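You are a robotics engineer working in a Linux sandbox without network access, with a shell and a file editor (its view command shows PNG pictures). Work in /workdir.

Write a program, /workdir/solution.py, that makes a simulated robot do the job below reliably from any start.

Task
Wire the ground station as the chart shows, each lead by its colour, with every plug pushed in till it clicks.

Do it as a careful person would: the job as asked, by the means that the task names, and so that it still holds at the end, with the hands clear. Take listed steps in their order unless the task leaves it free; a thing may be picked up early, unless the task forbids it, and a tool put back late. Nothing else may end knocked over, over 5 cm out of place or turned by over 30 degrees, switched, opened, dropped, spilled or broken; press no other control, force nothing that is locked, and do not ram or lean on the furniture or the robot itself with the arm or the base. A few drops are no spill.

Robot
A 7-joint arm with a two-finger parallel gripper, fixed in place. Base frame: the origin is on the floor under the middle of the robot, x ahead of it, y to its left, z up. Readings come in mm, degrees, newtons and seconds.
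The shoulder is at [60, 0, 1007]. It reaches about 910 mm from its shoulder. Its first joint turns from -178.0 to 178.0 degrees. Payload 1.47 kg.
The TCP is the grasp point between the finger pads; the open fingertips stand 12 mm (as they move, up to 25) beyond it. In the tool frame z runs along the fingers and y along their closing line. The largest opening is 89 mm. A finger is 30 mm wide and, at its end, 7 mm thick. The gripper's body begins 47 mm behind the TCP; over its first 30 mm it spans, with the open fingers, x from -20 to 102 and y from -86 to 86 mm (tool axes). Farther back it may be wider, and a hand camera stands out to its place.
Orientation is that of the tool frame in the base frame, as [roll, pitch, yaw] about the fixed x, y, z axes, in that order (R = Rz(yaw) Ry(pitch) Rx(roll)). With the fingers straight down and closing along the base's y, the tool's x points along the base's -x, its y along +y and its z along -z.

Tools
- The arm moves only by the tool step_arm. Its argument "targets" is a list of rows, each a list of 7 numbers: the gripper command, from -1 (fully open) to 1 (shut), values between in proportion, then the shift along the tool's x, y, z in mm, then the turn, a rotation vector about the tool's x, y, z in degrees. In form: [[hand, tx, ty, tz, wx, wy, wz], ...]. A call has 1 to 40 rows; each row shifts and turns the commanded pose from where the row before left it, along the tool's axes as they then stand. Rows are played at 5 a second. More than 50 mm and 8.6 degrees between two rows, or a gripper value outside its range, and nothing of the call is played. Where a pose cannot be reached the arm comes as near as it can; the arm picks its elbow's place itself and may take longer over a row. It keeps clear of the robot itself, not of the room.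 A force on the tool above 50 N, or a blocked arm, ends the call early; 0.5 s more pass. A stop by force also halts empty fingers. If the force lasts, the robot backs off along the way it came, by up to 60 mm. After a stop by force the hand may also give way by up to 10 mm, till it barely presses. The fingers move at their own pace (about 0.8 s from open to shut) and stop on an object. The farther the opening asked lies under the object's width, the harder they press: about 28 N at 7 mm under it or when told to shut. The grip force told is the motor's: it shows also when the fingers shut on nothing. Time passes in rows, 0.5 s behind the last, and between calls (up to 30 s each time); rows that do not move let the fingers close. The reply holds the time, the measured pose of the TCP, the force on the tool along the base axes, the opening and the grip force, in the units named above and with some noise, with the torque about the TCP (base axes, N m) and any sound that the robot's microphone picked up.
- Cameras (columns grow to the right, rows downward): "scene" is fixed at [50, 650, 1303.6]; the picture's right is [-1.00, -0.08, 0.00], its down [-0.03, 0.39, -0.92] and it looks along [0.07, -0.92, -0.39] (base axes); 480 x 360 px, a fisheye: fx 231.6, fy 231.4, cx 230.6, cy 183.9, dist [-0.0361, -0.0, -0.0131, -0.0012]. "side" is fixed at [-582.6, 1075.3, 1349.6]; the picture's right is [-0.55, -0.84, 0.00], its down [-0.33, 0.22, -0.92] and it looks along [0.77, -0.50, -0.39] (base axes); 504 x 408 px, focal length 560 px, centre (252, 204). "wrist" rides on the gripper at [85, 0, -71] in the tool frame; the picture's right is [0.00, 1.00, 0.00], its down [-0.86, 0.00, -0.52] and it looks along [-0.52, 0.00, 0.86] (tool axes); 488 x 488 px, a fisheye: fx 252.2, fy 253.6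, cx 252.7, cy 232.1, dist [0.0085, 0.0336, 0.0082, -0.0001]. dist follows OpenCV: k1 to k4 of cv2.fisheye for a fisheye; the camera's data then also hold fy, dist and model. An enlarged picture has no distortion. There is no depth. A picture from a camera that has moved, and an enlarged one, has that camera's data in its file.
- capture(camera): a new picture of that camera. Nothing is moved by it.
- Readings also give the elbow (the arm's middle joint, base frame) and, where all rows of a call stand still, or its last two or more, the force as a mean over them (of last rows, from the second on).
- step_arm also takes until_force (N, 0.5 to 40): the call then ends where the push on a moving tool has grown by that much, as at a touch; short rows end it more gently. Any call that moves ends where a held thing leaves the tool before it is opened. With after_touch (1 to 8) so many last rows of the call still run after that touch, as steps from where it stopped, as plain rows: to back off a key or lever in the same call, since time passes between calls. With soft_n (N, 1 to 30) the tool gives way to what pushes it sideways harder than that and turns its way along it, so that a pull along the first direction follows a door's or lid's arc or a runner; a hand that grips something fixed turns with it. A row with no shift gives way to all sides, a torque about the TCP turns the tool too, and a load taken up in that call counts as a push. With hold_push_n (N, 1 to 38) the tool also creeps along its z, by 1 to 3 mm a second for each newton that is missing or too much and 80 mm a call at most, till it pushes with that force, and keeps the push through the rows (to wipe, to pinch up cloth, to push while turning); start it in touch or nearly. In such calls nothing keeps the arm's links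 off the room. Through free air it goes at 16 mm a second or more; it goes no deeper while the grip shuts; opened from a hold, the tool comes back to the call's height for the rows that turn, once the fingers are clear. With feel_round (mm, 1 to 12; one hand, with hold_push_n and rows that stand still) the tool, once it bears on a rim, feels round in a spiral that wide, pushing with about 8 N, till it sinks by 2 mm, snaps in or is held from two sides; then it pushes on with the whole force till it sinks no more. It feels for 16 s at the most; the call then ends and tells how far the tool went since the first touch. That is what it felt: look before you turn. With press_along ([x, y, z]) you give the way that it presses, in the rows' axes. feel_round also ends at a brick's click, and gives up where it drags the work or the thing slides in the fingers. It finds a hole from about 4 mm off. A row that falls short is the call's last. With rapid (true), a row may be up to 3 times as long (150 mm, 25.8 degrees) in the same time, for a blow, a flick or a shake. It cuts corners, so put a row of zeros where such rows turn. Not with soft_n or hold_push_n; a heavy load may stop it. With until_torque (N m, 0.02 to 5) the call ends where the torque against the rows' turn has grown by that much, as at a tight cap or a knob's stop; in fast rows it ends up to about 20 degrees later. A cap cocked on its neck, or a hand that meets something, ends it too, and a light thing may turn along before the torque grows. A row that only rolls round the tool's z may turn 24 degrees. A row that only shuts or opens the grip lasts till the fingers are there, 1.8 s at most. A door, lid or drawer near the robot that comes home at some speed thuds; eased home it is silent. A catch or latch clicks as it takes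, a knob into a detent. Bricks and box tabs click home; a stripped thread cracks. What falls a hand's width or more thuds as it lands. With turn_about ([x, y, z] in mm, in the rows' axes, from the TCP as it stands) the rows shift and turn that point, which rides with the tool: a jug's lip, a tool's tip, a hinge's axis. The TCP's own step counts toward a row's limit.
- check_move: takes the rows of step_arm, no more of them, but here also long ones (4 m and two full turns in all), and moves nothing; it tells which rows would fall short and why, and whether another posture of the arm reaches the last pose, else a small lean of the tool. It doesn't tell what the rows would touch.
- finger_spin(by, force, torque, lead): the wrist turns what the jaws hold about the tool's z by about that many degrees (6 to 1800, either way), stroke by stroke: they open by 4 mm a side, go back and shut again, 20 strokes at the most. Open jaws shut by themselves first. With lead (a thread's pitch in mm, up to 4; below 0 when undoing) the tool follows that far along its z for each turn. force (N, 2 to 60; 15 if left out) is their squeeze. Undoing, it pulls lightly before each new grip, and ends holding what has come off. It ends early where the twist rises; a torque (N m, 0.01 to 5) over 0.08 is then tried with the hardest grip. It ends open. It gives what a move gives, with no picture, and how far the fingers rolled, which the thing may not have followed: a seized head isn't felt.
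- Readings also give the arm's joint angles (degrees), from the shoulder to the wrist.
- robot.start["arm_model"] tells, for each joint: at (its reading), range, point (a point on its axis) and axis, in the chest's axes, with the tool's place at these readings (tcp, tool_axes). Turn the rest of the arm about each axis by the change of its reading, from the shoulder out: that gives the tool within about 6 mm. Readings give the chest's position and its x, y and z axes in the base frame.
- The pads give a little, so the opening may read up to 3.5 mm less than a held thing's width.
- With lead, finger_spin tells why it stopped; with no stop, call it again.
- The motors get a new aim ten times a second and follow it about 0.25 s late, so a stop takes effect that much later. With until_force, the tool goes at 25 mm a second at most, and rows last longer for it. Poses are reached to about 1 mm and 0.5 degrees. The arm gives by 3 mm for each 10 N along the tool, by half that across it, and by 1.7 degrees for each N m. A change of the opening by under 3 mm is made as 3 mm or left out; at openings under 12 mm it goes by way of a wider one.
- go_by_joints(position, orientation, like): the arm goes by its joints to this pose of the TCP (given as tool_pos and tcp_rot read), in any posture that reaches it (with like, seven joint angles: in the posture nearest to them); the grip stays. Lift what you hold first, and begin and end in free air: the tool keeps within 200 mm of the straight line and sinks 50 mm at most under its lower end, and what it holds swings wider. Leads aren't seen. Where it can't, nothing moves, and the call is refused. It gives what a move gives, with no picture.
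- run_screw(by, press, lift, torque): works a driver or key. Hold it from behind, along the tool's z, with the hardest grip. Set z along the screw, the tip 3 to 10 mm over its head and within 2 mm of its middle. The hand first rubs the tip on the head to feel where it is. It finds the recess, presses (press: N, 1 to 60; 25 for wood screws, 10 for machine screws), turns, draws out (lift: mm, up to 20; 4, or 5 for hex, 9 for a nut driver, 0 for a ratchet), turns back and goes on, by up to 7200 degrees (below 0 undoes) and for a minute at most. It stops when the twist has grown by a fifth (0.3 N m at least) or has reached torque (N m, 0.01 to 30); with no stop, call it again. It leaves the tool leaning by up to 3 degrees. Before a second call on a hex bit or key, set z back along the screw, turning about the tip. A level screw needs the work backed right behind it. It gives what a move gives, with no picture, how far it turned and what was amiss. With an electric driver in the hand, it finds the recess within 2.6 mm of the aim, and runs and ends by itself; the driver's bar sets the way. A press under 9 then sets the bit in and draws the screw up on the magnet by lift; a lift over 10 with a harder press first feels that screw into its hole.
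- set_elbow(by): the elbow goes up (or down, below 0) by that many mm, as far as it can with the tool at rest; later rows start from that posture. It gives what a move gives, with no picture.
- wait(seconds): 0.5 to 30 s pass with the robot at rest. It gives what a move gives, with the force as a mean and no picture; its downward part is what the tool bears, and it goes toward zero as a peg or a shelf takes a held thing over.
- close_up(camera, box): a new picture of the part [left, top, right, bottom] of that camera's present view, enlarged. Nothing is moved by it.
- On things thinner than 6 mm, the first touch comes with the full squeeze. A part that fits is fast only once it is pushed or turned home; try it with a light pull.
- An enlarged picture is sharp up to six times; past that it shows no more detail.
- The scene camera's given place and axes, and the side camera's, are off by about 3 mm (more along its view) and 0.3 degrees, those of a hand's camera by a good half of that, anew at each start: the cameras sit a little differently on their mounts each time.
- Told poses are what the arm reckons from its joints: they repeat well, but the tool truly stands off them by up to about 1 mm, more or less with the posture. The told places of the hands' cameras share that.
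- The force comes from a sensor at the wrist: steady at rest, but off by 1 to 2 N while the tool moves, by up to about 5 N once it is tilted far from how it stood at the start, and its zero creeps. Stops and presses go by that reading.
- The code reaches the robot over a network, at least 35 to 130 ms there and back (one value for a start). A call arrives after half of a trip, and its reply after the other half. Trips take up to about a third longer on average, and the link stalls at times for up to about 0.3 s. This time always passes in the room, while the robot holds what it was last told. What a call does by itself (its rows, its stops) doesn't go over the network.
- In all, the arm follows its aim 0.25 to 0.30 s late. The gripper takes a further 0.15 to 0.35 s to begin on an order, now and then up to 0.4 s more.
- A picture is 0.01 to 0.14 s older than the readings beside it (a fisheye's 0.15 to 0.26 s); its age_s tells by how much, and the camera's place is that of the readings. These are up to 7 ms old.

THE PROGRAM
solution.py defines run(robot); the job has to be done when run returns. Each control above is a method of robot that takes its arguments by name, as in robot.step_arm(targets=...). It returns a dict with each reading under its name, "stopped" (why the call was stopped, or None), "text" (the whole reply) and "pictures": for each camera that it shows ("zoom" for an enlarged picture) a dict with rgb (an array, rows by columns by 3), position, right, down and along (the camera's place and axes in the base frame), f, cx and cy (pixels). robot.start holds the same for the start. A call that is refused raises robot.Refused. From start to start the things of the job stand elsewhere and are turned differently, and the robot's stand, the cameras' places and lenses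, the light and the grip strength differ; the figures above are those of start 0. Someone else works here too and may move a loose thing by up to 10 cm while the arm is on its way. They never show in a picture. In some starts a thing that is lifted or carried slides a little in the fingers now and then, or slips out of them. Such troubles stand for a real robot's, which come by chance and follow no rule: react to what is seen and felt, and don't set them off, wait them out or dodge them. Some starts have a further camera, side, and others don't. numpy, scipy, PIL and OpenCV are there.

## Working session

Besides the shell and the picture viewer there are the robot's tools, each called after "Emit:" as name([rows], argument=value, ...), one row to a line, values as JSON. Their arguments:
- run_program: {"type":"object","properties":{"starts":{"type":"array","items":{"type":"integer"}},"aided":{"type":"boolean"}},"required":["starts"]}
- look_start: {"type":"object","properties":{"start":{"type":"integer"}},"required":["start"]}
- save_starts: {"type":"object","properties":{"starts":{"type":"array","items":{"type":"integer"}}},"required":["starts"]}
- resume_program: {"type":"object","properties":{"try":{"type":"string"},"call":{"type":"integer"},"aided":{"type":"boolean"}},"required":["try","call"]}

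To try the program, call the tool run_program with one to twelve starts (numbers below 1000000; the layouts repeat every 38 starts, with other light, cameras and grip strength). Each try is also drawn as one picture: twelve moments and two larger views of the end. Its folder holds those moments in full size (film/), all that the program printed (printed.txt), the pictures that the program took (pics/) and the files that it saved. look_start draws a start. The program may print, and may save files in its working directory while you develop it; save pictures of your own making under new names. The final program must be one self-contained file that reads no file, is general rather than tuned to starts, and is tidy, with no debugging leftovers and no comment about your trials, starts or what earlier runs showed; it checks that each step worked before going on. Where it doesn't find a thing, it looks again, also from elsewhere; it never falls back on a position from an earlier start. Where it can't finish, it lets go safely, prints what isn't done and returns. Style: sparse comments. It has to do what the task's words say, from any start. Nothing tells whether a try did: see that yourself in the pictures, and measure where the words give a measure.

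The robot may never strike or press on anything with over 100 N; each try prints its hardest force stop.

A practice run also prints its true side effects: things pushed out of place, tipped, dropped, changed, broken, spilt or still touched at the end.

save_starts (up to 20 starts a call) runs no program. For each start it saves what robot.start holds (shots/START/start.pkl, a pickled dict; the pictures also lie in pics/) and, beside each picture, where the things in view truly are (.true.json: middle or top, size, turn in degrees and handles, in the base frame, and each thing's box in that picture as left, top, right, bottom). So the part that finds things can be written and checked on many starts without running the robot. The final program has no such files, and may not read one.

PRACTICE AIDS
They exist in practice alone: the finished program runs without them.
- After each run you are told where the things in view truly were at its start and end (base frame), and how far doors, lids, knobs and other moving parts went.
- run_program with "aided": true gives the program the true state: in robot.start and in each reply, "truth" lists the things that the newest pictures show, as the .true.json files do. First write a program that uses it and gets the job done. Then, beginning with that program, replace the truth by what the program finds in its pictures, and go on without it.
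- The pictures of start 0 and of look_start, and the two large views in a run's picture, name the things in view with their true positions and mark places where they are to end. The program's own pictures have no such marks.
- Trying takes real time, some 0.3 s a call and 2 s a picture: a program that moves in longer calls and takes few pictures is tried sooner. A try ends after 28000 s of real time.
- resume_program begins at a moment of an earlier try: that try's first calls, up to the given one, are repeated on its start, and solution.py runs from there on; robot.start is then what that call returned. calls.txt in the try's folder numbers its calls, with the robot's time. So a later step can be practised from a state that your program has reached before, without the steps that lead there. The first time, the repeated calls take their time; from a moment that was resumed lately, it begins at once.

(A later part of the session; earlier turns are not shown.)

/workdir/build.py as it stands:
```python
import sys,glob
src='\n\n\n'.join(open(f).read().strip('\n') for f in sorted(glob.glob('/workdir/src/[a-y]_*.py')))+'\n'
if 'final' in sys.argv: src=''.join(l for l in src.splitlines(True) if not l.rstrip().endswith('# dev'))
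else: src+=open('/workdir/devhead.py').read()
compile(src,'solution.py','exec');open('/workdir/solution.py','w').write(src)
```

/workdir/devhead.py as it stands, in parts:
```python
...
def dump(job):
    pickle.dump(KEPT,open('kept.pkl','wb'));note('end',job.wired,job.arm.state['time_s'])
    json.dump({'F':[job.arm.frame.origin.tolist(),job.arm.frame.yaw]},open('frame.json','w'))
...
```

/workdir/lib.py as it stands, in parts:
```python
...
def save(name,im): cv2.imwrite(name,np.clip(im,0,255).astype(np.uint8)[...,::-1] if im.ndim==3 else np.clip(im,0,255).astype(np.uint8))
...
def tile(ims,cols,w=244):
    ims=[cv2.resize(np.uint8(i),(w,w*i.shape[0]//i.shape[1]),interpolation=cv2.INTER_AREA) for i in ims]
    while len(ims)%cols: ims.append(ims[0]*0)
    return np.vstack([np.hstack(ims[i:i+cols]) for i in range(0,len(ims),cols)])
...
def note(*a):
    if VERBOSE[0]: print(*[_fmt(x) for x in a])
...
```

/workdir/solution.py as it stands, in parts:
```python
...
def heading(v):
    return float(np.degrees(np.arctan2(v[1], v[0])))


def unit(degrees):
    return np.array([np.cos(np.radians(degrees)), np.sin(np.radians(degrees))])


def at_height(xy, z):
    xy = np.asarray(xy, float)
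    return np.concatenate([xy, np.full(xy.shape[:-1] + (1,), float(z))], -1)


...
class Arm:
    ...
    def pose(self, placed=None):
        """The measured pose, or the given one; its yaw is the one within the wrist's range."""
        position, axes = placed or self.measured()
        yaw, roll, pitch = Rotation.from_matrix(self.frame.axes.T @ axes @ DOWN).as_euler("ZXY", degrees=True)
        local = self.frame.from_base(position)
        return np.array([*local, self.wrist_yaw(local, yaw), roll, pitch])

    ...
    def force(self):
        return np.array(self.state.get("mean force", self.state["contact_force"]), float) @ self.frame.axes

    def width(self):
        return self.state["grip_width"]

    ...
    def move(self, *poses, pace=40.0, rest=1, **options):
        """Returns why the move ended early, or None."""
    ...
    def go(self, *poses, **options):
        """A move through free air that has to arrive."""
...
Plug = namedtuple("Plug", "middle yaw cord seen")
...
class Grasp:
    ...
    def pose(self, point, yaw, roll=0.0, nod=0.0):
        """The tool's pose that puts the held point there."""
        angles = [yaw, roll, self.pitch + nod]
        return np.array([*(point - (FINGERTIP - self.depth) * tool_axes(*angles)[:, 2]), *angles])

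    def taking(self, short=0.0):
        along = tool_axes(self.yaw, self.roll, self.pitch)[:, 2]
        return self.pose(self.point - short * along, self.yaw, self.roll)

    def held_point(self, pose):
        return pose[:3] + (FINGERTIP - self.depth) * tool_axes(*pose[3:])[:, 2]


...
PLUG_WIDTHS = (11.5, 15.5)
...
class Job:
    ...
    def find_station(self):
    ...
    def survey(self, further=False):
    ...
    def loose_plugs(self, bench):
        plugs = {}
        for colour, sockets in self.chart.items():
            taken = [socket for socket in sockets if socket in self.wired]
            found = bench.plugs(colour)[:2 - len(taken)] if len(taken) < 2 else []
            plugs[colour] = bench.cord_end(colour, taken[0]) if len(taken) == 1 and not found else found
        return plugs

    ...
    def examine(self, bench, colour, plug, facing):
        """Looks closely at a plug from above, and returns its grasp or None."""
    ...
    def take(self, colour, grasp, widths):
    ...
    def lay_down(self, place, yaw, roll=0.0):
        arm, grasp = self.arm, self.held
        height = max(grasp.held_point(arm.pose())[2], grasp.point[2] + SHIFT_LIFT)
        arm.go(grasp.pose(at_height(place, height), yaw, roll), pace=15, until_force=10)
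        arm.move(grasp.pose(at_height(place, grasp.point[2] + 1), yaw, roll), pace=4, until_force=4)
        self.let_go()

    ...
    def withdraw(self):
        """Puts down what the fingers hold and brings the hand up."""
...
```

Emit:
run_program(starts=[175,176,177,178,179,181,182,183,184,185,186,187])

```text
start 175: the program ran to its end; ended at 612 s after 315 calls; force stops 0; side effects: none; picture: runs/021_start175/film.png
truly, at the start (base frame, mm): red lead middle [190.0, 424.0, 754.0]; red plug middle [105.0, 511.0, 756.0], turned 43.0 degrees; red plug middle [272.0, 333.0, 756.0], turned -137.0 degrees; yellow lead middle [291.0, 425.0, 753.0]; yellow plug middle [137.0, 581.0, 756.0], turned 45.0 degrees; yellow plug middle [449.0, 273.0, 756.0], turned -135.0 degrees; green lead middle [603.0, 104.0, 754.0]; green plug middle [520.0, 197.0, 756.0], turned 43.0 degrees; green plug middle [689.0, 15.0, 756.0], turned -137.0 degrees; blue lead middle [483.0, 153.0, 753.0]; blue plug middle [327.0, 325.0, 756.0], turned 41.0 degrees; blue plug middle [634.0, -23.0, 756.0], turned -139.0 degrees; ground station middle [579.0, 419.0, 848.0], turned -49.0 degrees
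truly, at the end (base frame, mm): red lead middle [299.0, 403.0, 784.0]; red plug middle [320.0, 479.0, 790.0], turned -50.0 degrees; red plug middle [379.0, 413.0, 790.0], turned -49.0 degrees; yellow lead middle [309.0, 359.0, 769.0]; yellow plug middle [289.0, 521.0, 790.0], turned -49.0 degrees; yellow plug middle [468.0, 312.0, 790.0], turned -50.0 degrees; green lead middle [485.0, 192.0, 785.0]; green plug middle [503.0, 273.0, 790.0], turned -49.0 degrees; green plug middle [568.0, 199.0, 790.0], turned -49.0 degrees; blue lead middle [448.0, 196.0, 768.0]; blue plug middle [413.0, 373.0, 789.0], turned -47.0 degrees; blue plug middle [617.0, 136.0, 789.0], turned -51.0 degrees; ground station middle [579.0, 419.0, 848.0], turned -49.0 degrees
truly, parts that move: yellow mailer right inner wall turns from 90 (shut) to 0 (open) degrees: -0 at the start, -0 to -0 on the way, -0 at the end; yellow mailer right wall top turns from 90 (shut) to 0 (open) degrees: -0 at the start, -0 to -0 on the way, -0 at the end
All eight plugs have clicked home.

start 176: the program ran to its end; ended at 784 s after 418 calls; force stops 0; side effects: none; picture: runs/021_start176/film.png
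truly, at the start (base frame, mm): red lead middle [297.0, 557.0, 754.0]; red plug middle [228.0, 659.0, 756.0], turned 33.0 degrees; red plug middle [360.0, 453.0, 756.0], turned -147.0 degrees; yellow lead middle [306.0, 451.0, 755.0]; yellow plug middle [155.0, 610.0, 756.0], turned 45.0 degrees; yellow plug middle [431.0, 274.0, 757.0], turned -159.0 degrees; green lead middle [729.0, 119.0, 754.0]; green plug middle [621.0, 181.0, 756.0], turned 64.0 degrees; green plug middle [839.0, 61.0, 757.0], turned -119.0 degrees; blue lead middle [552.0, 243.0, 753.0]; blue plug middle [364.0, 380.0, 756.0], turned 52.0 degrees; blue plug middle [735.0, 100.0, 756.0], turned -126.0 degrees
truly, at the end (base frame, mm): red lead middle [310.0, 461.0, 784.0]; red plug middle [327.0, 538.0, 790.0], turned -47.0 degrees; red plug middle [389.0, 475.0, 790.0], turned -46.0 degrees; yellow lead middle [322.0, 416.0, 768.0]; yellow plug middle [293.0, 577.0, 790.0], turned -46.0 degrees; yellow plug middle [484.0, 379.0, 790.0], turned -47.0 degrees; green lead middle [506.0, 259.0, 784.0]; green plug middle [520.0, 341.0, 790.0], turned -46.0 degrees; green plug middle [589.0, 270.0, 790.0], turned -46.0 degrees; blue lead middle [470.0, 262.0, 769.0]; blue plug middle [425.0, 437.0, 790.0], turned -44.0 degrees; blue plug middle [642.0, 211.0, 790.0], turned -48.0 degrees; ground station middle [588.0, 492.0, 848.0], turned -46.0 degrees
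truly, parts that move: yellow mailer right inner wall turns from 90 (shut) to 0 (open) degrees: -0 at the start, -0 to -0 on the way, -0 at the end; yellow mailer right wall top turns from 90 (shut) to 0 (open) degrees: -0 at the start, -0 to -0 on the way, -0 at the end; yellow mailer right front ear turns from 90 (shut) to 0 (open) degrees: -0 at the start, -0 to -0 on the way, -0 at the end; yellow mailer right outer wall turns from 90 (shut) to 0 (open) degrees: -0 at the start, -0 to -0 on the way, -0 at the end; yellow mailer right back ear turns from 90 (shut) to 0 (open) degrees: 0 at the start, 0 to 0 on the way, 0 at the end
All eight plugs have clicked home.

start 177: the program ran to its end; ended at 720 s after 373 calls; force stops 0; side effects: none; picture: runs/021_start177/film.png
truly, at the start (base frame, mm): red lead middle [519.0, 87.0, 754.0]; red plug middle [499.0, 208.0, 756.0], turned 8.0 degrees; red plug middle [534.0, -34.0, 756.0], turned -172.0 degrees; yellow lead middle [561.0, 20.0, 753.0]; yellow plug middle [566.0, 239.0, 756.0], turned -1.0 degrees; yellow plug middle [561.0, -200.0, 756.0], turned 179.0 degrees; green lead middle [549.0, -397.0, 754.0]; green plug middle [554.0, -273.0, 756.0], turned -1.0 degrees; green plug middle [549.0, -522.0, 756.0], turned 179.0 degrees; blue lead middle [512.0, -399.0, 753.0]; blue plug middle [496.0, -167.0, 756.0], turned 3.0 degrees; blue plug middle [522.0, -631.0, 756.0], turned -177.0 degrees; ground station middle [738.0, -202.0, 848.0], turned -91.0 degrees
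truly, at the end (base frame, mm): red lead middle [519.0, -28.0, 784.0]; red plug middle [586.0, 14.0, 790.0], turned -91.0 degrees; red plug middle [585.0, -74.0, 790.0], turned -90.0 degrees; yellow lead middle [497.0, -70.0, 768.0]; yellow plug middle [589.0, 66.0, 790.0], turned -90.0 degrees; yellow plug middle [586.0, -209.0, 790.0], turned -91.0 degrees; green lead middle [517.0, -310.0, 785.0]; green plug middle [585.0, -261.0, 790.0], turned -90.0 degrees; green plug middle [584.0, -360.0, 790.0], turned -91.0 degrees; blue lead middle [493.0, -282.0, 769.0]; blue plug middle [584.0, -127.0, 790.0], turned -89.0 degrees; blue plug middle [579.0, -440.0, 790.0], turned -92.0 degrees; ground station middle [738.0, -202.0, 848.0], turned -91.0 degrees
truly, parts that move: yellow mailer right inner wall turns from 90 (shut) to 0 (open) degrees: -0 at the start, -0 to -0 on the way, -0 at the end; yellow mailer right wall top turns from 90 (shut) to 0 (open) degrees: -0 at the start, -0 to -0 on the way, -0 at the end
All eight plugs have clicked home.

start 178: the program ran to its end; ended at 625 s after 334 calls; force stops 0; side effects: none; picture: runs/021_start178/film.png
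truly, at the start (base frame, mm): red lead middle [276.0, 353.0, 754.0]; red plug middle [180.0, 429.0, 756.0], turned 50.0 degrees; red plug middle [369.0, 273.0, 756.0], turned -130.0 degrees; yellow lead middle [421.0, 289.0, 753.0]; yellow plug middle [263.0, 441.0, 756.0], turned 47.0 degrees; yellow plug middle [584.0, 141.0, 756.0], turned -133.0 degrees; green lead middle [778.0, -31.0, 754.0]; green plug middle [671.0, 33.0, 756.0], turned 61.0 degrees; green plug middle [888.0, -89.0, 756.0], turned -119.0 degrees; blue lead middle [589.0, 71.0, 753.0]; blue plug middle [432.0, 243.0, 756.0], turned 42.0 degrees; blue plug middle [741.0, -105.0, 756.0], turned -138.0 degrees; ground station middle [725.0, 293.0, 848.0], turned -48.0 degrees
truly, at the end (base frame, mm): red lead middle [446.0, 271.0, 784.0]; red plug middle [466.0, 348.0, 790.0], turned -48.0 degrees; red plug middle [525.0, 282.0, 790.0], turned -47.0 degrees; yellow lead middle [457.0, 226.0, 769.0]; yellow plug middle [433.0, 388.0, 790.0], turned -48.0 degrees; yellow plug middle [617.0, 183.0, 790.0], turned -48.0 degrees; green lead middle [636.0, 63.0, 785.0]; green plug middle [652.0, 145.0, 790.0], turned -48.0 degrees; green plug middle [719.0, 72.0, 790.0], turned -48.0 degrees; blue lead middle [599.0, 69.0, 769.0]; blue plug middle [560.0, 244.0, 790.0], turned -47.0 degrees; blue plug middle [770.0, 11.0, 790.0], turned -49.0 degrees; ground station middle [725.0, 293.0, 848.0], turned -48.0 degrees
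truly, parts that move: yellow mailer right inner wall turns from 90 (shut) to 0 (open) degrees: -0 at the start, -0 to -0 on the way, -0 at the end; yellow mailer right wall top turns from 90 (shut) to 0 (open) degrees: -0 at the start, -0 to -0 on the way, -0 at the end
All eight plugs have clicked home.

start 179: the program ran to its end; ended at 616 s after 349 calls; force stops 0; side effects: none; picture: runs/021_start179/film.png
truly, at the start (base frame, mm): red lead middle [129.0, 370.0, 754.0]; red plug middle [27.0, 438.0, 756.0], turned 55.0 degrees; red plug middle [227.0, 297.0, 756.0], turned -125.0 degrees; yellow lead middle [254.0, 338.0, 753.0]; yellow plug middle [121.0, 513.0, 756.0], turned 38.0 degrees; yellow plug middle [391.0, 167.0, 756.0], turned -142.0 degrees; green lead middle [587.0, -17.0, 754.0]; green plug middle [485.0, 54.0, 756.0], turned 56.0 degrees; green plug middle [692.0, -84.0, 756.0], turned -124.0 degrees; blue lead middle [464.0, 38.0, 753.0]; blue plug middle [302.0, 204.0, 756.0], turned 44.0 degrees; blue plug middle [622.0, -133.0, 756.0], turned -136.0 degrees; ground station middle [527.0, 334.0, 848.0], turned -50.0 degrees; wiring chart middle [665.0, 594.0, 883.0], turned -45.0 degrees
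truly, at the end (base frame, mm): red lead middle [248.0, 321.0, 784.0]; red plug middle [270.0, 397.0, 790.0], turned -51.0 degrees; red plug middle [327.0, 330.0, 790.0], turned -49.0 degrees; yellow lead middle [257.0, 275.0, 769.0]; yellow plug middle [238.0, 438.0, 790.0], turned -50.0 degrees; yellow plug middle [415.0, 228.0, 790.0], turned -50.0 degrees; green lead middle [430.0, 107.0, 784.0]; green plug middle [450.0, 188.0, 790.0], turned -50.0 degrees; green plug middle [513.0, 113.0, 790.0], turned -50.0 degrees; blue lead middle [394.0, 113.0, 769.0]; blue plug middle [361.0, 289.0, 790.0], turned -48.0 degrees; blue plug middle [563.0, 51.0, 790.0], turned -51.0 degrees; ground station middle [527.0, 334.0, 848.0], turned -50.0 degrees
truly, parts that move: yellow mailer right inner wall turns from 90 (shut) to 0 (open) degrees: -0 at the start, -0 to -0 on the way, -0 at the end; yellow mailer right wall top turns from 90 (shut) to 0 (open) degrees: -0 at the start, -0 to -0 on the way, -0 at the end; yellow mailer right outer wall turns from 90 (shut) to 0 (open) degrees: -0 at the start, -0 to -0 on the way, -0 at the end
All eight plugs have clicked home.

start 181: the program ran to its end; ended at 614 s after 347 calls; force stops 0; side effects: none; picture: runs/021_start181/film.png
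truly, at the start (base frame, mm): red lead middle [361.0, 152.0, 754.0]; red plug middle [358.0, 274.0, 756.0], turned 0.0 degrees; red plug middle [359.0, 30.0, 756.0], turned -180.0 degrees; yellow lead middle [407.0, 78.0, 753.0]; yellow plug middle [417.0, 297.0, 756.0], turned -2.0 degrees; yellow plug middle [402.0, -142.0, 756.0], turned 178.0 degrees; green lead middle [405.0, -379.0, 754.0]; green plug middle [409.0, -255.0, 756.0], turned 0.0 degrees; green plug middle [407.0, -504.0, 756.0], turned 180.0 degrees; blue lead middle [333.0, -276.0, 753.0]; blue plug middle [332.0, -44.0, 756.0], turned -1.0 degrees; blue plug middle [327.0, -509.0, 756.0], turned 179.0 degrees; ground station middle [600.0, -109.0, 848.0], turned -87.0 degrees
truly, at the end (base frame, mm): red lead middle [368.0, 49.0, 784.0]; red plug middle [432.0, 96.0, 790.0], turned -87.0 degrees; red plug middle [437.0, 8.0, 790.0], turned -86.0 degrees; yellow lead middle [349.0, 7.0, 769.0]; yellow plug middle [431.0, 148.0, 790.0], turned -87.0 degrees; yellow plug middle [447.0, -127.0, 790.0], turned -87.0 degrees; green lead middle [386.0, -232.0, 785.0]; green plug middle [450.0, -179.0, 790.0], turned -86.0 degrees; green plug middle [457.0, -277.0, 790.0], turned -87.0 degrees; blue lead middle [361.0, -207.0, 769.0]; blue plug middle [440.0, -45.0, 789.0], turned -85.0 degrees; blue plug middle [459.0, -357.0, 790.0], turned -87.0 degrees; ground station middle [600.0, -109.0, 848.0], turned -87.0 degrees
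truly, parts that move: yellow mailer right inner wall turns from 90 (shut) to 0 (open) degrees: -0 at the start, -0 to -0 on the way, -0 at the end; yellow mailer right outer wall turns from 90 (shut) to 0 (open) degrees: -0 at the start, -0 to -0 on the way, -0 at the end
a move ended early (stopped in row 2: the held thing left the tool)
All eight plugs have clicked home.

start 182: the program ran to its end; ended at 752 s after 392 calls; force stops 0; side effects: none; picture: runs/021_start182/film.png
truly, at the start (base frame, mm): red lead middle [133.0, 397.0, 754.0]; red plug middle [58.0, 494.0, 756.0], turned 36.0 degrees; red plug middle [204.0, 297.0, 756.0], turned -144.0 degrees; yellow lead middle [297.0, 300.0, 753.0]; yellow plug middle [169.0, 479.0, 756.0], turned 36.0 degrees; yellow plug middle [429.0, 125.0, 756.0], turned -144.0 degrees; green lead middle [607.0, -40.0, 754.0]; green plug middle [507.0, 34.0, 756.0], turned 55.0 degrees; green plug middle [710.0, -110.0, 756.0], turned -125.0 degrees; blue lead middle [485.0, -13.0, 753.0]; blue plug middle [317.0, 147.0, 756.0], turned 46.0 degrees; blue plug middle [649.0, -178.0, 756.0], turned -134.0 degrees; ground station middle [533.0, 305.0, 848.0], turned -44.0 degrees
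truly, at the end (base frame, mm): red lead middle [256.0, 265.0, 784.0]; red plug middle [271.0, 344.0, 790.0], turned -45.0 degrees; red plug middle [334.0, 281.0, 790.0], turned -44.0 degrees; yellow lead middle [270.0, 222.0, 769.0]; yellow plug middle [236.0, 381.0, 790.0], turned -44.0 degrees; yellow plug middle [433.0, 189.0, 790.0], turned -45.0 degrees; green lead middle [459.0, 71.0, 785.0]; green plug middle [471.0, 154.0, 790.0], turned -44.0 degrees; green plug middle [541.0, 84.0, 790.0], turned -44.0 degrees; blue lead middle [423.0, 72.0, 769.0]; blue plug middle [372.0, 245.0, 789.0], turned -42.0 degrees; blue plug middle [597.0, 27.0, 790.0], turned -45.0 degrees; ground station middle [533.0, 305.0, 848.0], turned -44.0 degrees
truly, parts that move: yellow mailer right inner wall turns from 90 (shut) to 0 (open) degrees: -0 at the start, -0 to -0 on the way, -0 at the end
All eight plugs have clicked home.

start 183: the program ran to its end; ended at 670 s after 358 calls; force stops 0; side effects: none; picture: runs/021_start183/film.png
truly, at the start (base frame, mm): red lead middle [251.0, 446.0, 754.0]; red plug middle [162.0, 530.0, 756.0], turned 45.0 degrees; red plug middle [336.0, 357.0, 756.0], turned -135.0 degrees; yellow lead middle [344.0, 421.0, 753.0]; yellow plug middle [179.0, 566.0, 756.0], turned 50.0 degrees; yellow plug middle [513.0, 281.0, 756.0], turned -130.0 degrees; green lead middle [710.0, 98.0, 754.0]; green plug middle [617.0, 181.0, 756.0], turned 50.0 degrees; green plug middle [807.0, 19.0, 756.0], turned -130.0 degrees; blue lead middle [634.0, 87.0, 753.0]; blue plug middle [448.0, 226.0, 756.0], turned 52.0 degrees; blue plug middle [817.0, -56.0, 756.0], turned -128.0 degrees
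truly, at the end (base frame, mm): red lead middle [333.0, 440.0, 784.0]; red plug middle [355.0, 517.0, 790.0], turned -49.0 degrees; red plug middle [413.0, 450.0, 790.0], turned -48.0 degrees; yellow lead middle [345.0, 394.0, 769.0]; yellow plug middle [322.0, 557.0, 790.0], turned -48.0 degrees; yellow plug middle [505.0, 351.0, 790.0], turned -49.0 degrees; green lead middle [521.0, 230.0, 785.0]; green plug middle [538.0, 311.0, 790.0], turned -48.0 degrees; green plug middle [604.0, 237.0, 790.0], turned -49.0 degrees; blue lead middle [486.0, 235.0, 770.0]; blue plug middle [448.0, 412.0, 789.0], turned -48.0 degrees; blue plug middle [655.0, 176.0, 790.0], turned -49.0 degrees; ground station middle [613.0, 459.0, 848.0], turned -49.0 degrees
truly, parts that move: yellow mailer right inner wall turns from 90 (shut) to 0 (open) degrees: -0 at the start, -0 to -0 on the way, -0 at the end; yellow mailer right wall top turns from 90 (shut) to 0 (open) degrees: -0 at the start, -0 to -0 on the way, -0 at the end; yellow mailer right outer wall turns from 90 (shut) to 0 (open) degrees: -0 at the start, -0 to -0 on the way, -0 at the end
All eight plugs have clicked home.

start 184: the program ran to its end; ended at 659 s after 340 calls; force stops 0; side effects: none; picture: runs/021_start184/film.png
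truly, at the start (base frame, mm): red lead middle [193.0, 462.0, 754.0]; red plug middle [92.0, 531.0, 756.0], turned 54.0 degrees; red plug middle [290.0, 388.0, 756.0], turned -126.0 degrees; yellow lead middle [331.0, 423.0, 753.0]; yellow plug middle [192.0, 594.0, 756.0], turned 40.0 degrees; yellow plug middle [474.0, 256.0, 756.0], turned -140.0 degrees; green lead middle [624.0, 111.0, 755.0]; green plug middle [525.0, 185.0, 757.0], turned 61.0 degrees; green plug middle [708.0, 20.0, 757.0], turned -146.0 degrees; blue lead middle [667.0, 73.0, 753.0]; blue plug middle [465.0, 187.0, 756.0], turned 59.0 degrees; blue plug middle [866.0, -46.0, 756.0], turned -120.0 degrees
truly, at the end (base frame, mm): red lead middle [381.0, 293.0, 785.0]; red plug middle [391.0, 371.0, 790.0], turned -42.0 degrees; red plug middle [459.0, 314.0, 790.0], turned -41.0 degrees; yellow lead middle [397.0, 248.0, 772.0]; yellow plug middle [354.0, 406.0, 790.0], turned -41.0 degrees; yellow plug middle [562.0, 227.0, 790.0], turned -41.0 degrees; green lead middle [595.0, 110.0, 785.0]; green plug middle [602.0, 193.0, 790.0], turned -41.0 degrees; green plug middle [676.0, 128.0, 790.0], turned -41.0 degrees; blue lead middle [558.0, 110.0, 768.0]; blue plug middle [498.0, 280.0, 790.0], turned -40.0 degrees; blue plug middle [734.0, 74.0, 790.0], turned -43.0 degrees; ground station middle [655.0, 348.0, 848.0], turned -41.0 degrees
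truly, parts that move: yellow mailer right inner wall turns from 90 (shut) to 0 (open) degrees: -0 at the start, -0 to -0 on the way, -0 at the end
All eight plugs have clicked home.

start 185: the program ran to its end; ended at 697 s after 356 calls; force stops 0; side effects: none; picture: runs/021_start185/film.png
truly, at the start (base frame, mm): red lead middle [200.0, 487.0, 754.0]; red plug middle [111.0, 570.0, 756.0], turned 45.0 degrees; red plug middle [285.0, 399.0, 756.0], turned -135.0 degrees; yellow lead middle [284.0, 533.0, 753.0]; yellow plug middle [158.0, 713.0, 756.0], turned 36.0 degrees; yellow plug middle [414.0, 357.0, 756.0], turned -144.0 degrees; green lead middle [590.0, 211.0, 754.0]; green plug middle [505.0, 302.0, 756.0], turned 44.0 degrees; green plug middle [680.0, 124.0, 756.0], turned -136.0 degrees; blue lead middle [490.0, 251.0, 753.0]; blue plug middle [321.0, 411.0, 756.0], turned 46.0 degrees; blue plug middle [655.0, 87.0, 756.0], turned -134.0 degrees
truly, at the end (base frame, mm): red lead middle [293.0, 462.0, 784.0]; red plug middle [306.0, 541.0, 790.0], turned -43.0 degrees; red plug middle [370.0, 481.0, 790.0], turned -42.0 degrees; yellow lead middle [309.0, 418.0, 771.0]; yellow plug middle [269.0, 577.0, 790.0], turned -42.0 degrees; yellow plug middle [472.0, 393.0, 790.0], turned -43.0 degrees; green lead middle [503.0, 275.0, 785.0]; green plug middle [511.0, 358.0, 790.0], turned -42.0 degrees; green plug middle [585.0, 292.0, 790.0], turned -42.0 degrees; blue lead middle [467.0, 275.0, 769.0]; blue plug middle [409.0, 446.0, 790.0], turned -41.0 degrees; blue plug middle [642.0, 236.0, 790.0], turned -42.0 degrees; ground station middle [568.0, 512.0, 848.0], turned -42.0 degrees
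truly, parts that move: yellow mailer right inner wall turns from 90 (shut) to 0 (open) degrees: -0 at the start, -0 to -0 on the way, -0 at the end; yellow mailer right wall top turns from 90 (shut) to 0 (open) degrees: -0 at the start, -0 to -0 on the way, -0 at the end; yellow mailer right outer wall turns from 90 (shut) to 0 (open) degrees: -0 at the start, -0 to -0 on the way, -0 at the end
All eight plugs have clicked home.

start 186: the program ran to its end; ended at 708 s after 370 calls; force stops 0; side effects: none; picture: runs/021_start186/film.png
truly, at the start (base frame, mm): red lead middle [269.0, 270.0, 754.0]; red plug middle [176.0, 350.0, 756.0], turned 48.0 degrees; red plug middle [358.0, 187.0, 756.0], turned -132.0 degrees; yellow lead middle [366.0, 245.0, 753.0]; yellow plug middle [250.0, 431.0, 756.0], turned 33.0 degrees; yellow plug middle [488.0, 62.0, 756.0], turned -147.0 degrees; green lead middle [655.0, -96.0, 754.0]; green plug middle [559.0, -15.0, 756.0], turned 54.0 degrees; green plug middle [740.0, -186.0, 756.0], turned -143.0 degrees; blue lead middle [623.0, 2.0, 753.0]; blue plug middle [450.0, 158.0, 756.0], turned 47.0 degrees; blue plug middle [792.0, -157.0, 756.0], turned -133.0 degrees; ground station middle [624.0, 265.0, 848.0], turned -46.0 degrees
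truly, at the end (base frame, mm): red lead middle [345.0, 237.0, 785.0]; red plug middle [363.0, 314.0, 790.0], turned -47.0 degrees; red plug middle [425.0, 250.0, 790.0], turned -46.0 degrees; yellow lead middle [358.0, 191.0, 771.0]; yellow plug middle [330.0, 353.0, 790.0], turned -46.0 degrees; yellow plug middle [519.0, 154.0, 790.0], turned -47.0 degrees; green lead middle [540.0, 34.0, 785.0]; green plug middle [555.0, 116.0, 790.0], turned -46.0 degrees; green plug middle [623.0, 44.0, 790.0], turned -47.0 degrees; blue lead middle [506.0, 38.0, 768.0]; blue plug middle [461.0, 212.0, 790.0], turned -46.0 degrees; blue plug middle [677.0, -15.0, 790.0], turned -47.0 degrees; ground station middle [624.0, 266.0, 848.0], turned -46.0 degrees
truly, parts that move: yellow mailer right inner wall turns from 90 (shut) to 0 (open) degrees: -0 at the start, -0 to -0 on the way, -0 at the end
All eight plugs have clicked home.

start 187: the program ran to its end; ended at 958 s after 522 calls; force stops 0; side effects: none; picture: runs/021_start187/film.png
truly, at the start (base frame, mm): red lead middle [276.0, 459.0, 754.0]; red plug middle [178.0, 533.0, 756.0], turned 52.0 degrees; red plug middle [370.0, 382.0, 756.0], turned -128.0 degrees; yellow lead middle [430.0, 417.0, 753.0]; yellow plug middle [320.0, 607.0, 757.0], turned 31.0 degrees; yellow plug middle [546.0, 230.0, 756.0], turned -149.0 degrees; green lead middle [689.0, 96.0, 754.0]; green plug middle [591.0, 173.0, 756.0], turned 53.0 degrees; green plug middle [790.0, 23.0, 756.0], turned -127.0 degrees; blue lead middle [634.0, 84.0, 753.0]; blue plug middle [468.0, 248.0, 756.0], turned 45.0 degrees; blue plug middle [795.0, -83.0, 756.0], turned -135.0 degrees
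truly, at the end (base frame, mm): red lead middle [376.0, 363.0, 785.0]; red plug middle [388.0, 442.0, 791.0], turned -42.0 degrees; red plug middle [454.0, 383.0, 791.0], turned -41.0 degrees; yellow lead middle [432.0, 419.0, 760.0]; yellow plug middle [320.0, 606.0, 757.0], turned 31.0 degrees; yellow plug middle [557.0, 297.0, 791.0], turned -40.0 degrees; green lead middle [589.0, 179.0, 785.0]; green plug middle [596.0, 262.0, 791.0], turned -41.0 degrees; green plug middle [671.0, 197.0, 790.0], turned -41.0 degrees; blue lead middle [552.0, 179.0, 769.0]; blue plug middle [493.0, 349.0, 791.0], turned -40.0 degrees; blue plug middle [729.0, 143.0, 790.0], turned -43.0 degrees; controller box middle [182.0, 733.0, 759.0], turned -37.0 degrees
truly, parts that move: yellow mailer right inner wall turns from 90 (shut) to 0 (open) degrees: -0 at the start, -0 to -0 on the way, -0 at the end; yellow mailer right wall top turns from 90 (shut) to 0 (open) degrees: -0 at the start, -0 to -0 on the way, -0 at the end
the yellow plug did not click into socket 5
there is no getting at the yellow lead
there is no getting at the yellow lead
there is no getting at the yellow lead
there is no getting at the yellow lead
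there is no getting at the yellow lead
there is no getting at the yellow lead
there is no getting at the yellow lead
there is no getting at the yellow lead
there is no getting at the yellow lead
there is no getting at the yellow lead
there is no getting at the yellow lead
there is no getting at the yellow lead
giving up
Not done: sockets [1], counted from the left
```

View /workdir/runs/021_start187/film.png

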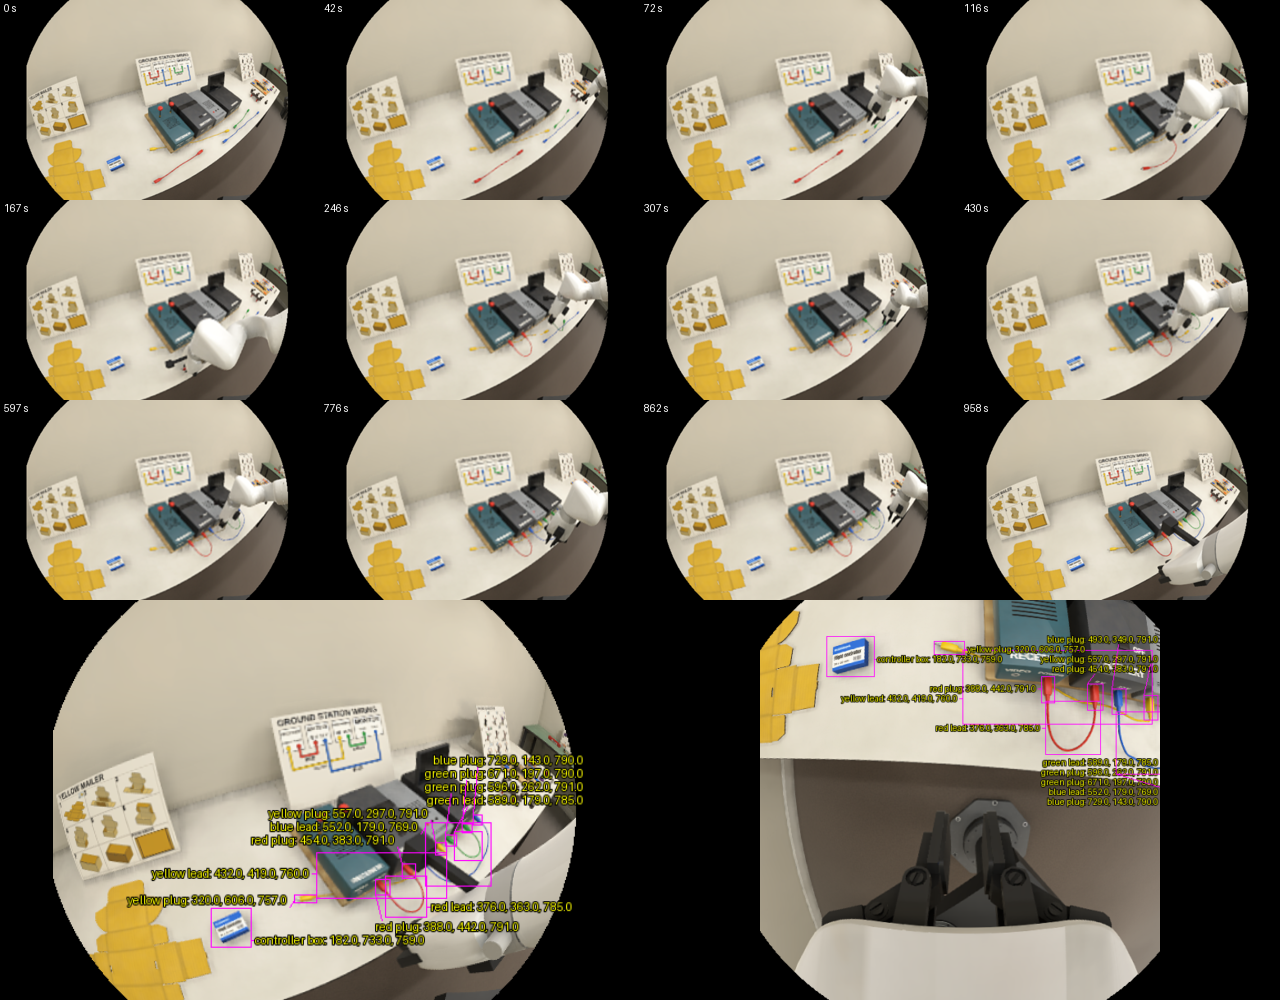

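```bash
cd /workdir; ls runs/021_start187 runs/021_start187/pics | head -20; ls runs/021_start187/pics | wc -l; grep -n -E 'capture|close_up' runs/021_start187/calls.txt | tail -62 | head -30 | cut -c1-120; sed -n '300,345p' runs/021_start187/calls.txt | cut -c1-220
```

```text
runs/021_start187:
calls.txt
film
film.png
pics
printed.txt
solution.py

runs/021_start187/pics:
000_scene.json
000_scene.png
000_side.json
000_side.png
000_wrist.json
000_wrist.png
001_wrist.json
001_wrist.png
006_wrist.json
006_wrist.png
011_wrist.json
244
344:344 661.8 s capture
346:346 663.5 s close_up
374:374 719.7 s capture
377:377 723.6 s capture
380:380 727.8 s capture
382:382 733.3 s capture
385:385 737.4 s capture
388:388 742.2 s capture
390:390 747.9 s capture
393:393 751.0 s capture
396:396 755.2 s capture
399:399 763.6 s capture
402:402 769.5 s close_up
404:404 774.8 s close_up
406:406 776.4 s close_up
408:408 778.2 s close_up
410:410 780.1 s close_up
412:412 782.0 s close_up
414:414 783.6 s close_up
416:416 787.0 s capture
419:419 790.3 s capture
422:422 794.5 s capture
424:424 800.3 s capture
427:427 804.5 s capture
430:430 809.2 s capture
432:432 814.8 s capture
435:435 818.0 s capture
438:438 822.2 s capture
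440:440 827.8 s capture
443:443 832.1 s capture
300 568.5 s step_arm
301 568.5 s close_up
302 570.5 s step_arm
303 571.5 s step_arm
304 576.5 s step_arm
305 578.1 s step_arm
306 583.5 s step_arm
307 584.6 s step_arm
308 585.6 s step_arm
309 588.0 s step_arm
310 589.6 s step_arm
311 591.0 s step_arm
312 592.6 s step_arm
313 593.8 s step_arm
314 595.0 s step_arm
315 597.0 s step_arm
316 613.8 s step_arm
317 615.8 s step_arm
318 617.8 s step_arm
319 618.8 s step_arm
320 620.4 s step_arm
321 621.8 s step_arm
322 622.8 s step_arm
323 625.8 s step_arm
324 629.6 s step_arm
325 631.2 s step_arm
326 633.3 s step_arm
327 634.3 s step_arm
328 635.7 s step_arm
329 635.7 s close_up
330 640.8 s step_arm
331 640.9 s close_up
332 642.3 s step_arm
333 643.9 s go_by_joints
334 645.1 s step_arm
335 645.1 s capture
336 647.8 s go_by_joints
337 649.0 s step_arm
338 649.1 s capture
339 652.0 s go_by_joints
340 653.2 s step_arm
341 653.2 s capture
342 660.3 s go_by_joints
343 661.7 s step_arm
344 661.8 s capture
345 663.4 s step_arm
```

```bash
cd /workdir && ls runs/021_start187/pics/*.png | xargs -n1 basename | tr '\n' ' ' | cut -c1-2200; cat lib.py | head -60
```

```text
000_scene.png 000_side.png 000_wrist.png 001_wrist.png 006_wrist.png 011_wrist.png 014_wrist.png 018_wrist.png 021_zoom.png 025_wrist.png 028_wrist.png 032_wrist.png 036_zoom.png 053_wrist.png 056_wrist.png 060_wrist.png 063_wrist.png 067_zoom.png 096_wrist.png 100_wrist.png 103_wrist.png 107_wrist.png 109_zoom.png 135_wrist.png 138_wrist.png 142_wrist.png 145_wrist.png 148_zoom.png 177_wrist.png 180_wrist.png 184_wrist.png 187_wrist.png 189_zoom.png 217_wrist.png 220_wrist.png 223_wrist.png 227_zoom.png 241_wrist.png 244_wrist.png 247_wrist.png 250_wrist.png 253_zoom.png 276_wrist.png 280_wrist.png 283_wrist.png 285_wrist.png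 287_zoom.png 311_wrist.png 314_wrist.png 317_wrist.png 332_wrist.png 335_wrist.png 338_wrist.png 342_wrist.png 344_zoom.png 374_zoom.png 376_zoom.png 380_wrist.png 383_wrist.png 386_wrist.png 389_wrist.png 392_zoom.png 421_wrist.png 424_wrist.png 427_wrist.png 429_wrist.png 433_wrist.png 436_wrist.png 438_wrist.png 441_wrist.png 444_wrist.png 447_wrist.png 450_zoom.png 452_zoom.png 455_zoom.png 457_zoom.png 459_zoom.png 461_zoom.png 463_zoom.png 465_wrist.png 468_wrist.png 471_wrist.png 473_wrist.png 476_wrist.png 479_wrist.png 481_wrist.png 485_wrist.png 488_wrist.png 490_wrist.png 493_wrist.png 496_wrist.png 499_wrist.png 502_zoom.png 504_zoom.png 506_zoom.png 508_zoom.png 510_zoom.png 513_zoom.png 515_zoom.png 517_wrist.png 520_wrist.png 523_wrist.png 525_wrist.png 528_wrist.png 531_wrist.png 533_wrist.png 536_wrist.png 539_wrist.png 542_wrist.png 545_wrist.png 548_wrist.png 551_wrist.png 554_zoom.png 556_zoom.png 558_zoom.png 560_zoom.png 562_zoom.png 564_zoom.png 566_zoom.png 568_wrist.png 571_wrist.png 575_wrist.png 
import glob,pickle,json,time
for f in sorted(glob.glob('/workdir/src/[a-y]_*.py')): exec(compile(open(f).read(),f,'exec'))
np.set_printoptions(precision=2,suppress=True,linewidth=160)
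def load7(s):
    d=pickle.load(open(f'runs/007_start{s}/data.pkl','rb'))
    V={}
    for tag,p,pos,ax,w in d['pics']:
        p=dict(p);p['rgb']=cv2.imdecode(p['rgb'],1)
        V.setdefault(tag,[]).append(View(p,pos,ax,w))
    return d,V,Frame(*d['F'])
def save(name,im): cv2.imwrite(name,np.clip(im,0,255).astype(np.uint8)[...,::-1] if im.ndim==3 else np.clip(im,0,255).astype(np.uint8))
def pic_view(path,opening=28):
    d=json.load(open(path[:-4]+'.json'));d['rgb']=cv2.imread(path)[:,:,::-1]
    right,along=np.array(d['right']),np.array(d['along']);down=np.array(d['down'])
    x=-.857*down-.515*along;z=-.515*down+.857*along
    u,_,v=np.linalg.svd(np.stack([x,right,z],1));ax=u@v
    return View(d,np.array(d['position'])-ax@CAMERA_AT,ax,opening)
def unpack(d):
    v=View.__new__(View);v.__dict__.update(d);v.rgb=np.float32(cv2.imdecode(d['rgb'],1));return v
def draw_plug(v,F,p,w=6.6):
    im=np.uint8(v.rgb).copy()
    for part in plug_parts(w)[:2]:
        uv=v.project(F.to_base(p[:3]+part@plug_axes(*p[3:5]).T))
        cv2.polylines(im,[np.int32(cv2.convexHull(np.float32(uv))*16)],True,(0,0,0),1,cv2.LINE_AA,4)
    return im
def tile(ims,cols,w=244):
    ims=[cv2.resize(np.uint8(i),(w,w*i.shape[0]//i.shape[1]),interpolation=cv2.INTER_AREA) for i in ims]
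    while len(ims)%cols: ims.append(ims[0]*0)
    return np.vstack([np.hstack(ims[i:i+cols]) for i in range(0,len(ims),cols)])
VERBOSE=[1]
def _fmt(x):
    if isinstance(x,np.ndarray): return np.round(x.astype(float),1).tolist()
    if isinstance(x,(float,np.floating)): return round(float(x),2)
    if isinstance(x,np.generic): return x.item()
    if isinstance(x,(list,tuple)): return [_fmt(v) for v in x]
    return x
def note(*a):
    if VERBOSE[0]: print(*[_fmt(x) for x in a])
def keep(*a,**k): pass
def fake_job(F,wired={}):
    j=Job.__new__(Job);a=j.arm=Arm.__new__(Arm);a.frame=F
    j.wired=dict(wired);j.chart={'red':[1,2],'yellow':[0,4],'green':[5,6],'blue':[3,7]};j.tried={c:[] for c in COLOURS};return j
FORESEEN={}
```

Emit:
look_start(start=187)

```text
time_s: 0.0
tool_pos: [389.0, 42.6, 1083.3]
tcp_rot: [180.0, 0.0, -179.9]
contact_force: [0.0, 0.0, 0.0]
moment: [0.0, 0.0, 0.0]
grip_width: 88.9
finger_force: 0.1
joint angles: [76.1, -47.4, -43.6, 122.3, -30.7, 95.0, -139.8]
elbow: [50.0, -193.0, 1233.0]
chest position: [0.1, -0.0, 1007.0]
chest axes: [[1.0, 0.0, 0.0], [0.0, 1.0, 0.0], [0.0, 0.0, 1.0]]
pictures: runs/022_start187/pics/000_scene.png, runs/022_start187/pics/000_wrist.png, runs/022_start187/pics/000_side.png
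```

```bash
cd /workdir && python3 - <<'EOF'
from lib import *
d='runs/021_start187/pics/'
ims=[cv2.imread(d+n+'.png')[:,:,::-1] for n in ('018_wrist','025_wrist','032_wrist','421_wrist','424_wrist','427_wrist')]
save('pics/sv.png',tile(ims,3,488))
EOF
```

```text
(no output)
```

View /workdir/pics/sv.png

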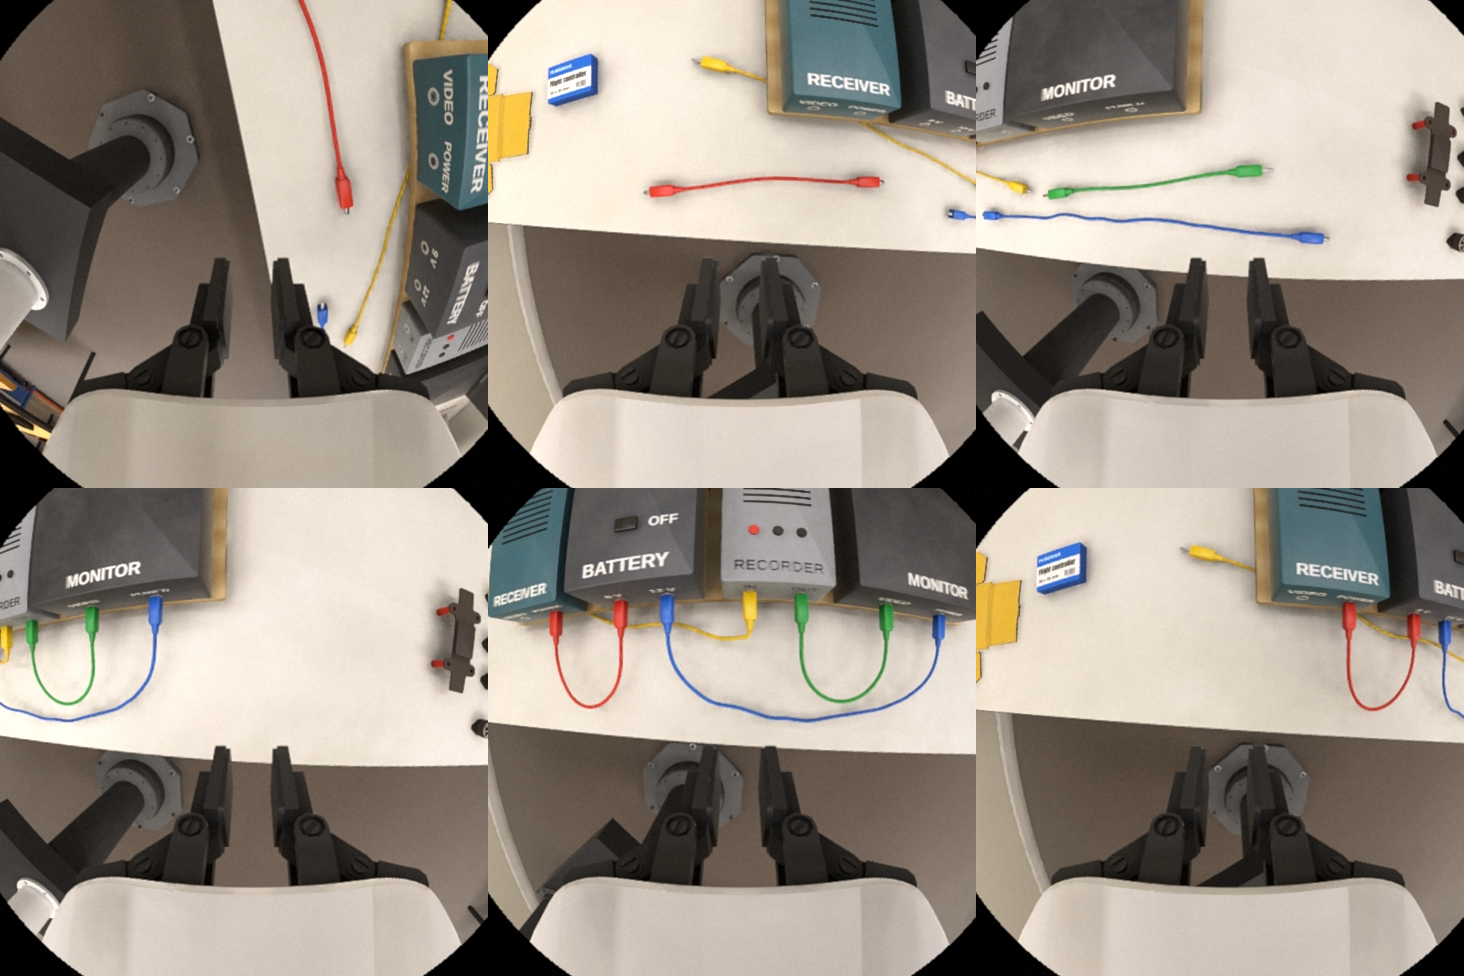

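```bash
cd /workdir && cat > drill.py <<'EOF'

def run(robot):
    job=Job(robot);arm=job.arm
    try:
        job.find_station();job.chart={'red':[1,2],'yellow':[0,4],'green':[5,6],'blue':[3,7]}
        bench=job.survey();job.loose_plugs(bench)
        plug=Plug(np.array([-373.,65.]),162.,None,True)
        grasp=job.examine(bench,'yellow',plug,162.)
        note('grasp',grasp.__dict__)
        job.take('yellow',grasp,PLUG_WIDTHS)
        arm.go(grasp.taking(8),pace=5)
        zero=arm.force();p0=grasp.point[:2];pivot=np.array([-174.,0]);r=np.linalg.norm(p0-pivot);a0=heading(p0-pivot)
        for k in range(1,13):
            a=a0+4*k;p=pivot+(r+1.5*k)*unit(a)
            st=arm.move(grasp.pose(at_height(p,grasp.point[2]+8),grasp.yaw+5*k),pace=4,until_force=15,rest=3)
            note('drag',k,p,grasp.held_point(arm.pose()),arm.force()-zero,arm.width(),st and st[:70])
            if np.linalg.norm(arm.force()-zero)>24: break
        job.lay_down(grasp.held_point(arm.pose())[:2],arm.pose()[3])
        job.survey()
    except Trouble as t: print(t);job.withdraw()
    finally: dump(job)
EOF
python3 build.py && cat drill.py >> solution.py && python3 -c "import solution"
```

```text
(no output)
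```

Emit:
run_program(starts=[187])

```text
start 187: the program ran to its end; ended at 101 s after 58 calls; force stops 0; side effects: none; picture: runs/023_start187/film.png
truly, at the start (base frame, mm): red lead middle [276.0, 459.0, 754.0]; red plug middle [178.0, 533.0, 756.0], turned 52.0 degrees; red plug middle [370.0, 382.0, 756.0], turned -128.0 degrees; yellow lead middle [430.0, 417.0, 753.0]; yellow plug middle [320.0, 607.0, 757.0], turned 31.0 degrees; yellow plug middle [546.0, 230.0, 756.0], turned -149.0 degrees; green lead middle [689.0, 96.0, 754.0]; green plug middle [591.0, 173.0, 756.0], turned 53.0 degrees; green plug middle [790.0, 23.0, 756.0], turned -127.0 degrees; blue lead middle [634.0, 84.0, 753.0]; blue plug middle [468.0, 248.0, 756.0], turned 45.0 degrees; blue plug middle [795.0, -83.0, 756.0], turned -135.0 degrees
truly, at the end (base frame, mm): red lead middle [276.0, 459.0, 754.0]; red plug middle [178.0, 533.0, 757.0], turned 52.0 degrees; red plug middle [370.0, 382.0, 757.0], turned -128.0 degrees; yellow lead middle [411.0, 396.0, 753.0]; yellow plug middle [226.0, 473.0, 757.0], turned 88.0 degrees; yellow plug middle [546.0, 230.0, 757.0], turned -149.0 degrees; green lead middle [689.0, 96.0, 754.0]; green plug middle [591.0, 173.0, 756.0], turned 53.0 degrees; green plug middle [790.0, 23.0, 756.0], turned -127.0 degrees; blue lead middle [634.0, 84.0, 753.0]; blue plug middle [468.0, 248.0, 756.0], turned 45.0 degrees; blue plug middle [795.0, -83.0, 756.0], turned -135.0 degrees; top plate middle [998.0, -112.0, 767.0], turned -49.0 degrees; motor arm middle [1006.0, -279.0, 767.0], turned 139.0 degrees; motor arm middle [1057.0, -234.0, 767.0], turned 132.0 degrees; motor arm middle [1095.0, -190.0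, 767.0], turned 137.0 degrees
truly, parts that move: yellow mailer right inner wall turns from 90 (shut) to 0 (open) degrees: -0 at the start, -0 to -0 on the way, -0 at the end; yellow mailer right wall top turns from 90 (shut) to 0 (open) degrees: -0 at the start, -0 to -0 on the way, -0 at the end; yellow mailer right outer wall turns from 90 (shut) to 0 (open) degrees: -0 at the start, -0 to -0 on the way, -0 at the end; yellow mailer right front ear turns from 90 (shut) to 0 (open) degrees: -0 at the start, -0 to -0 on the way, -0 at the end
```

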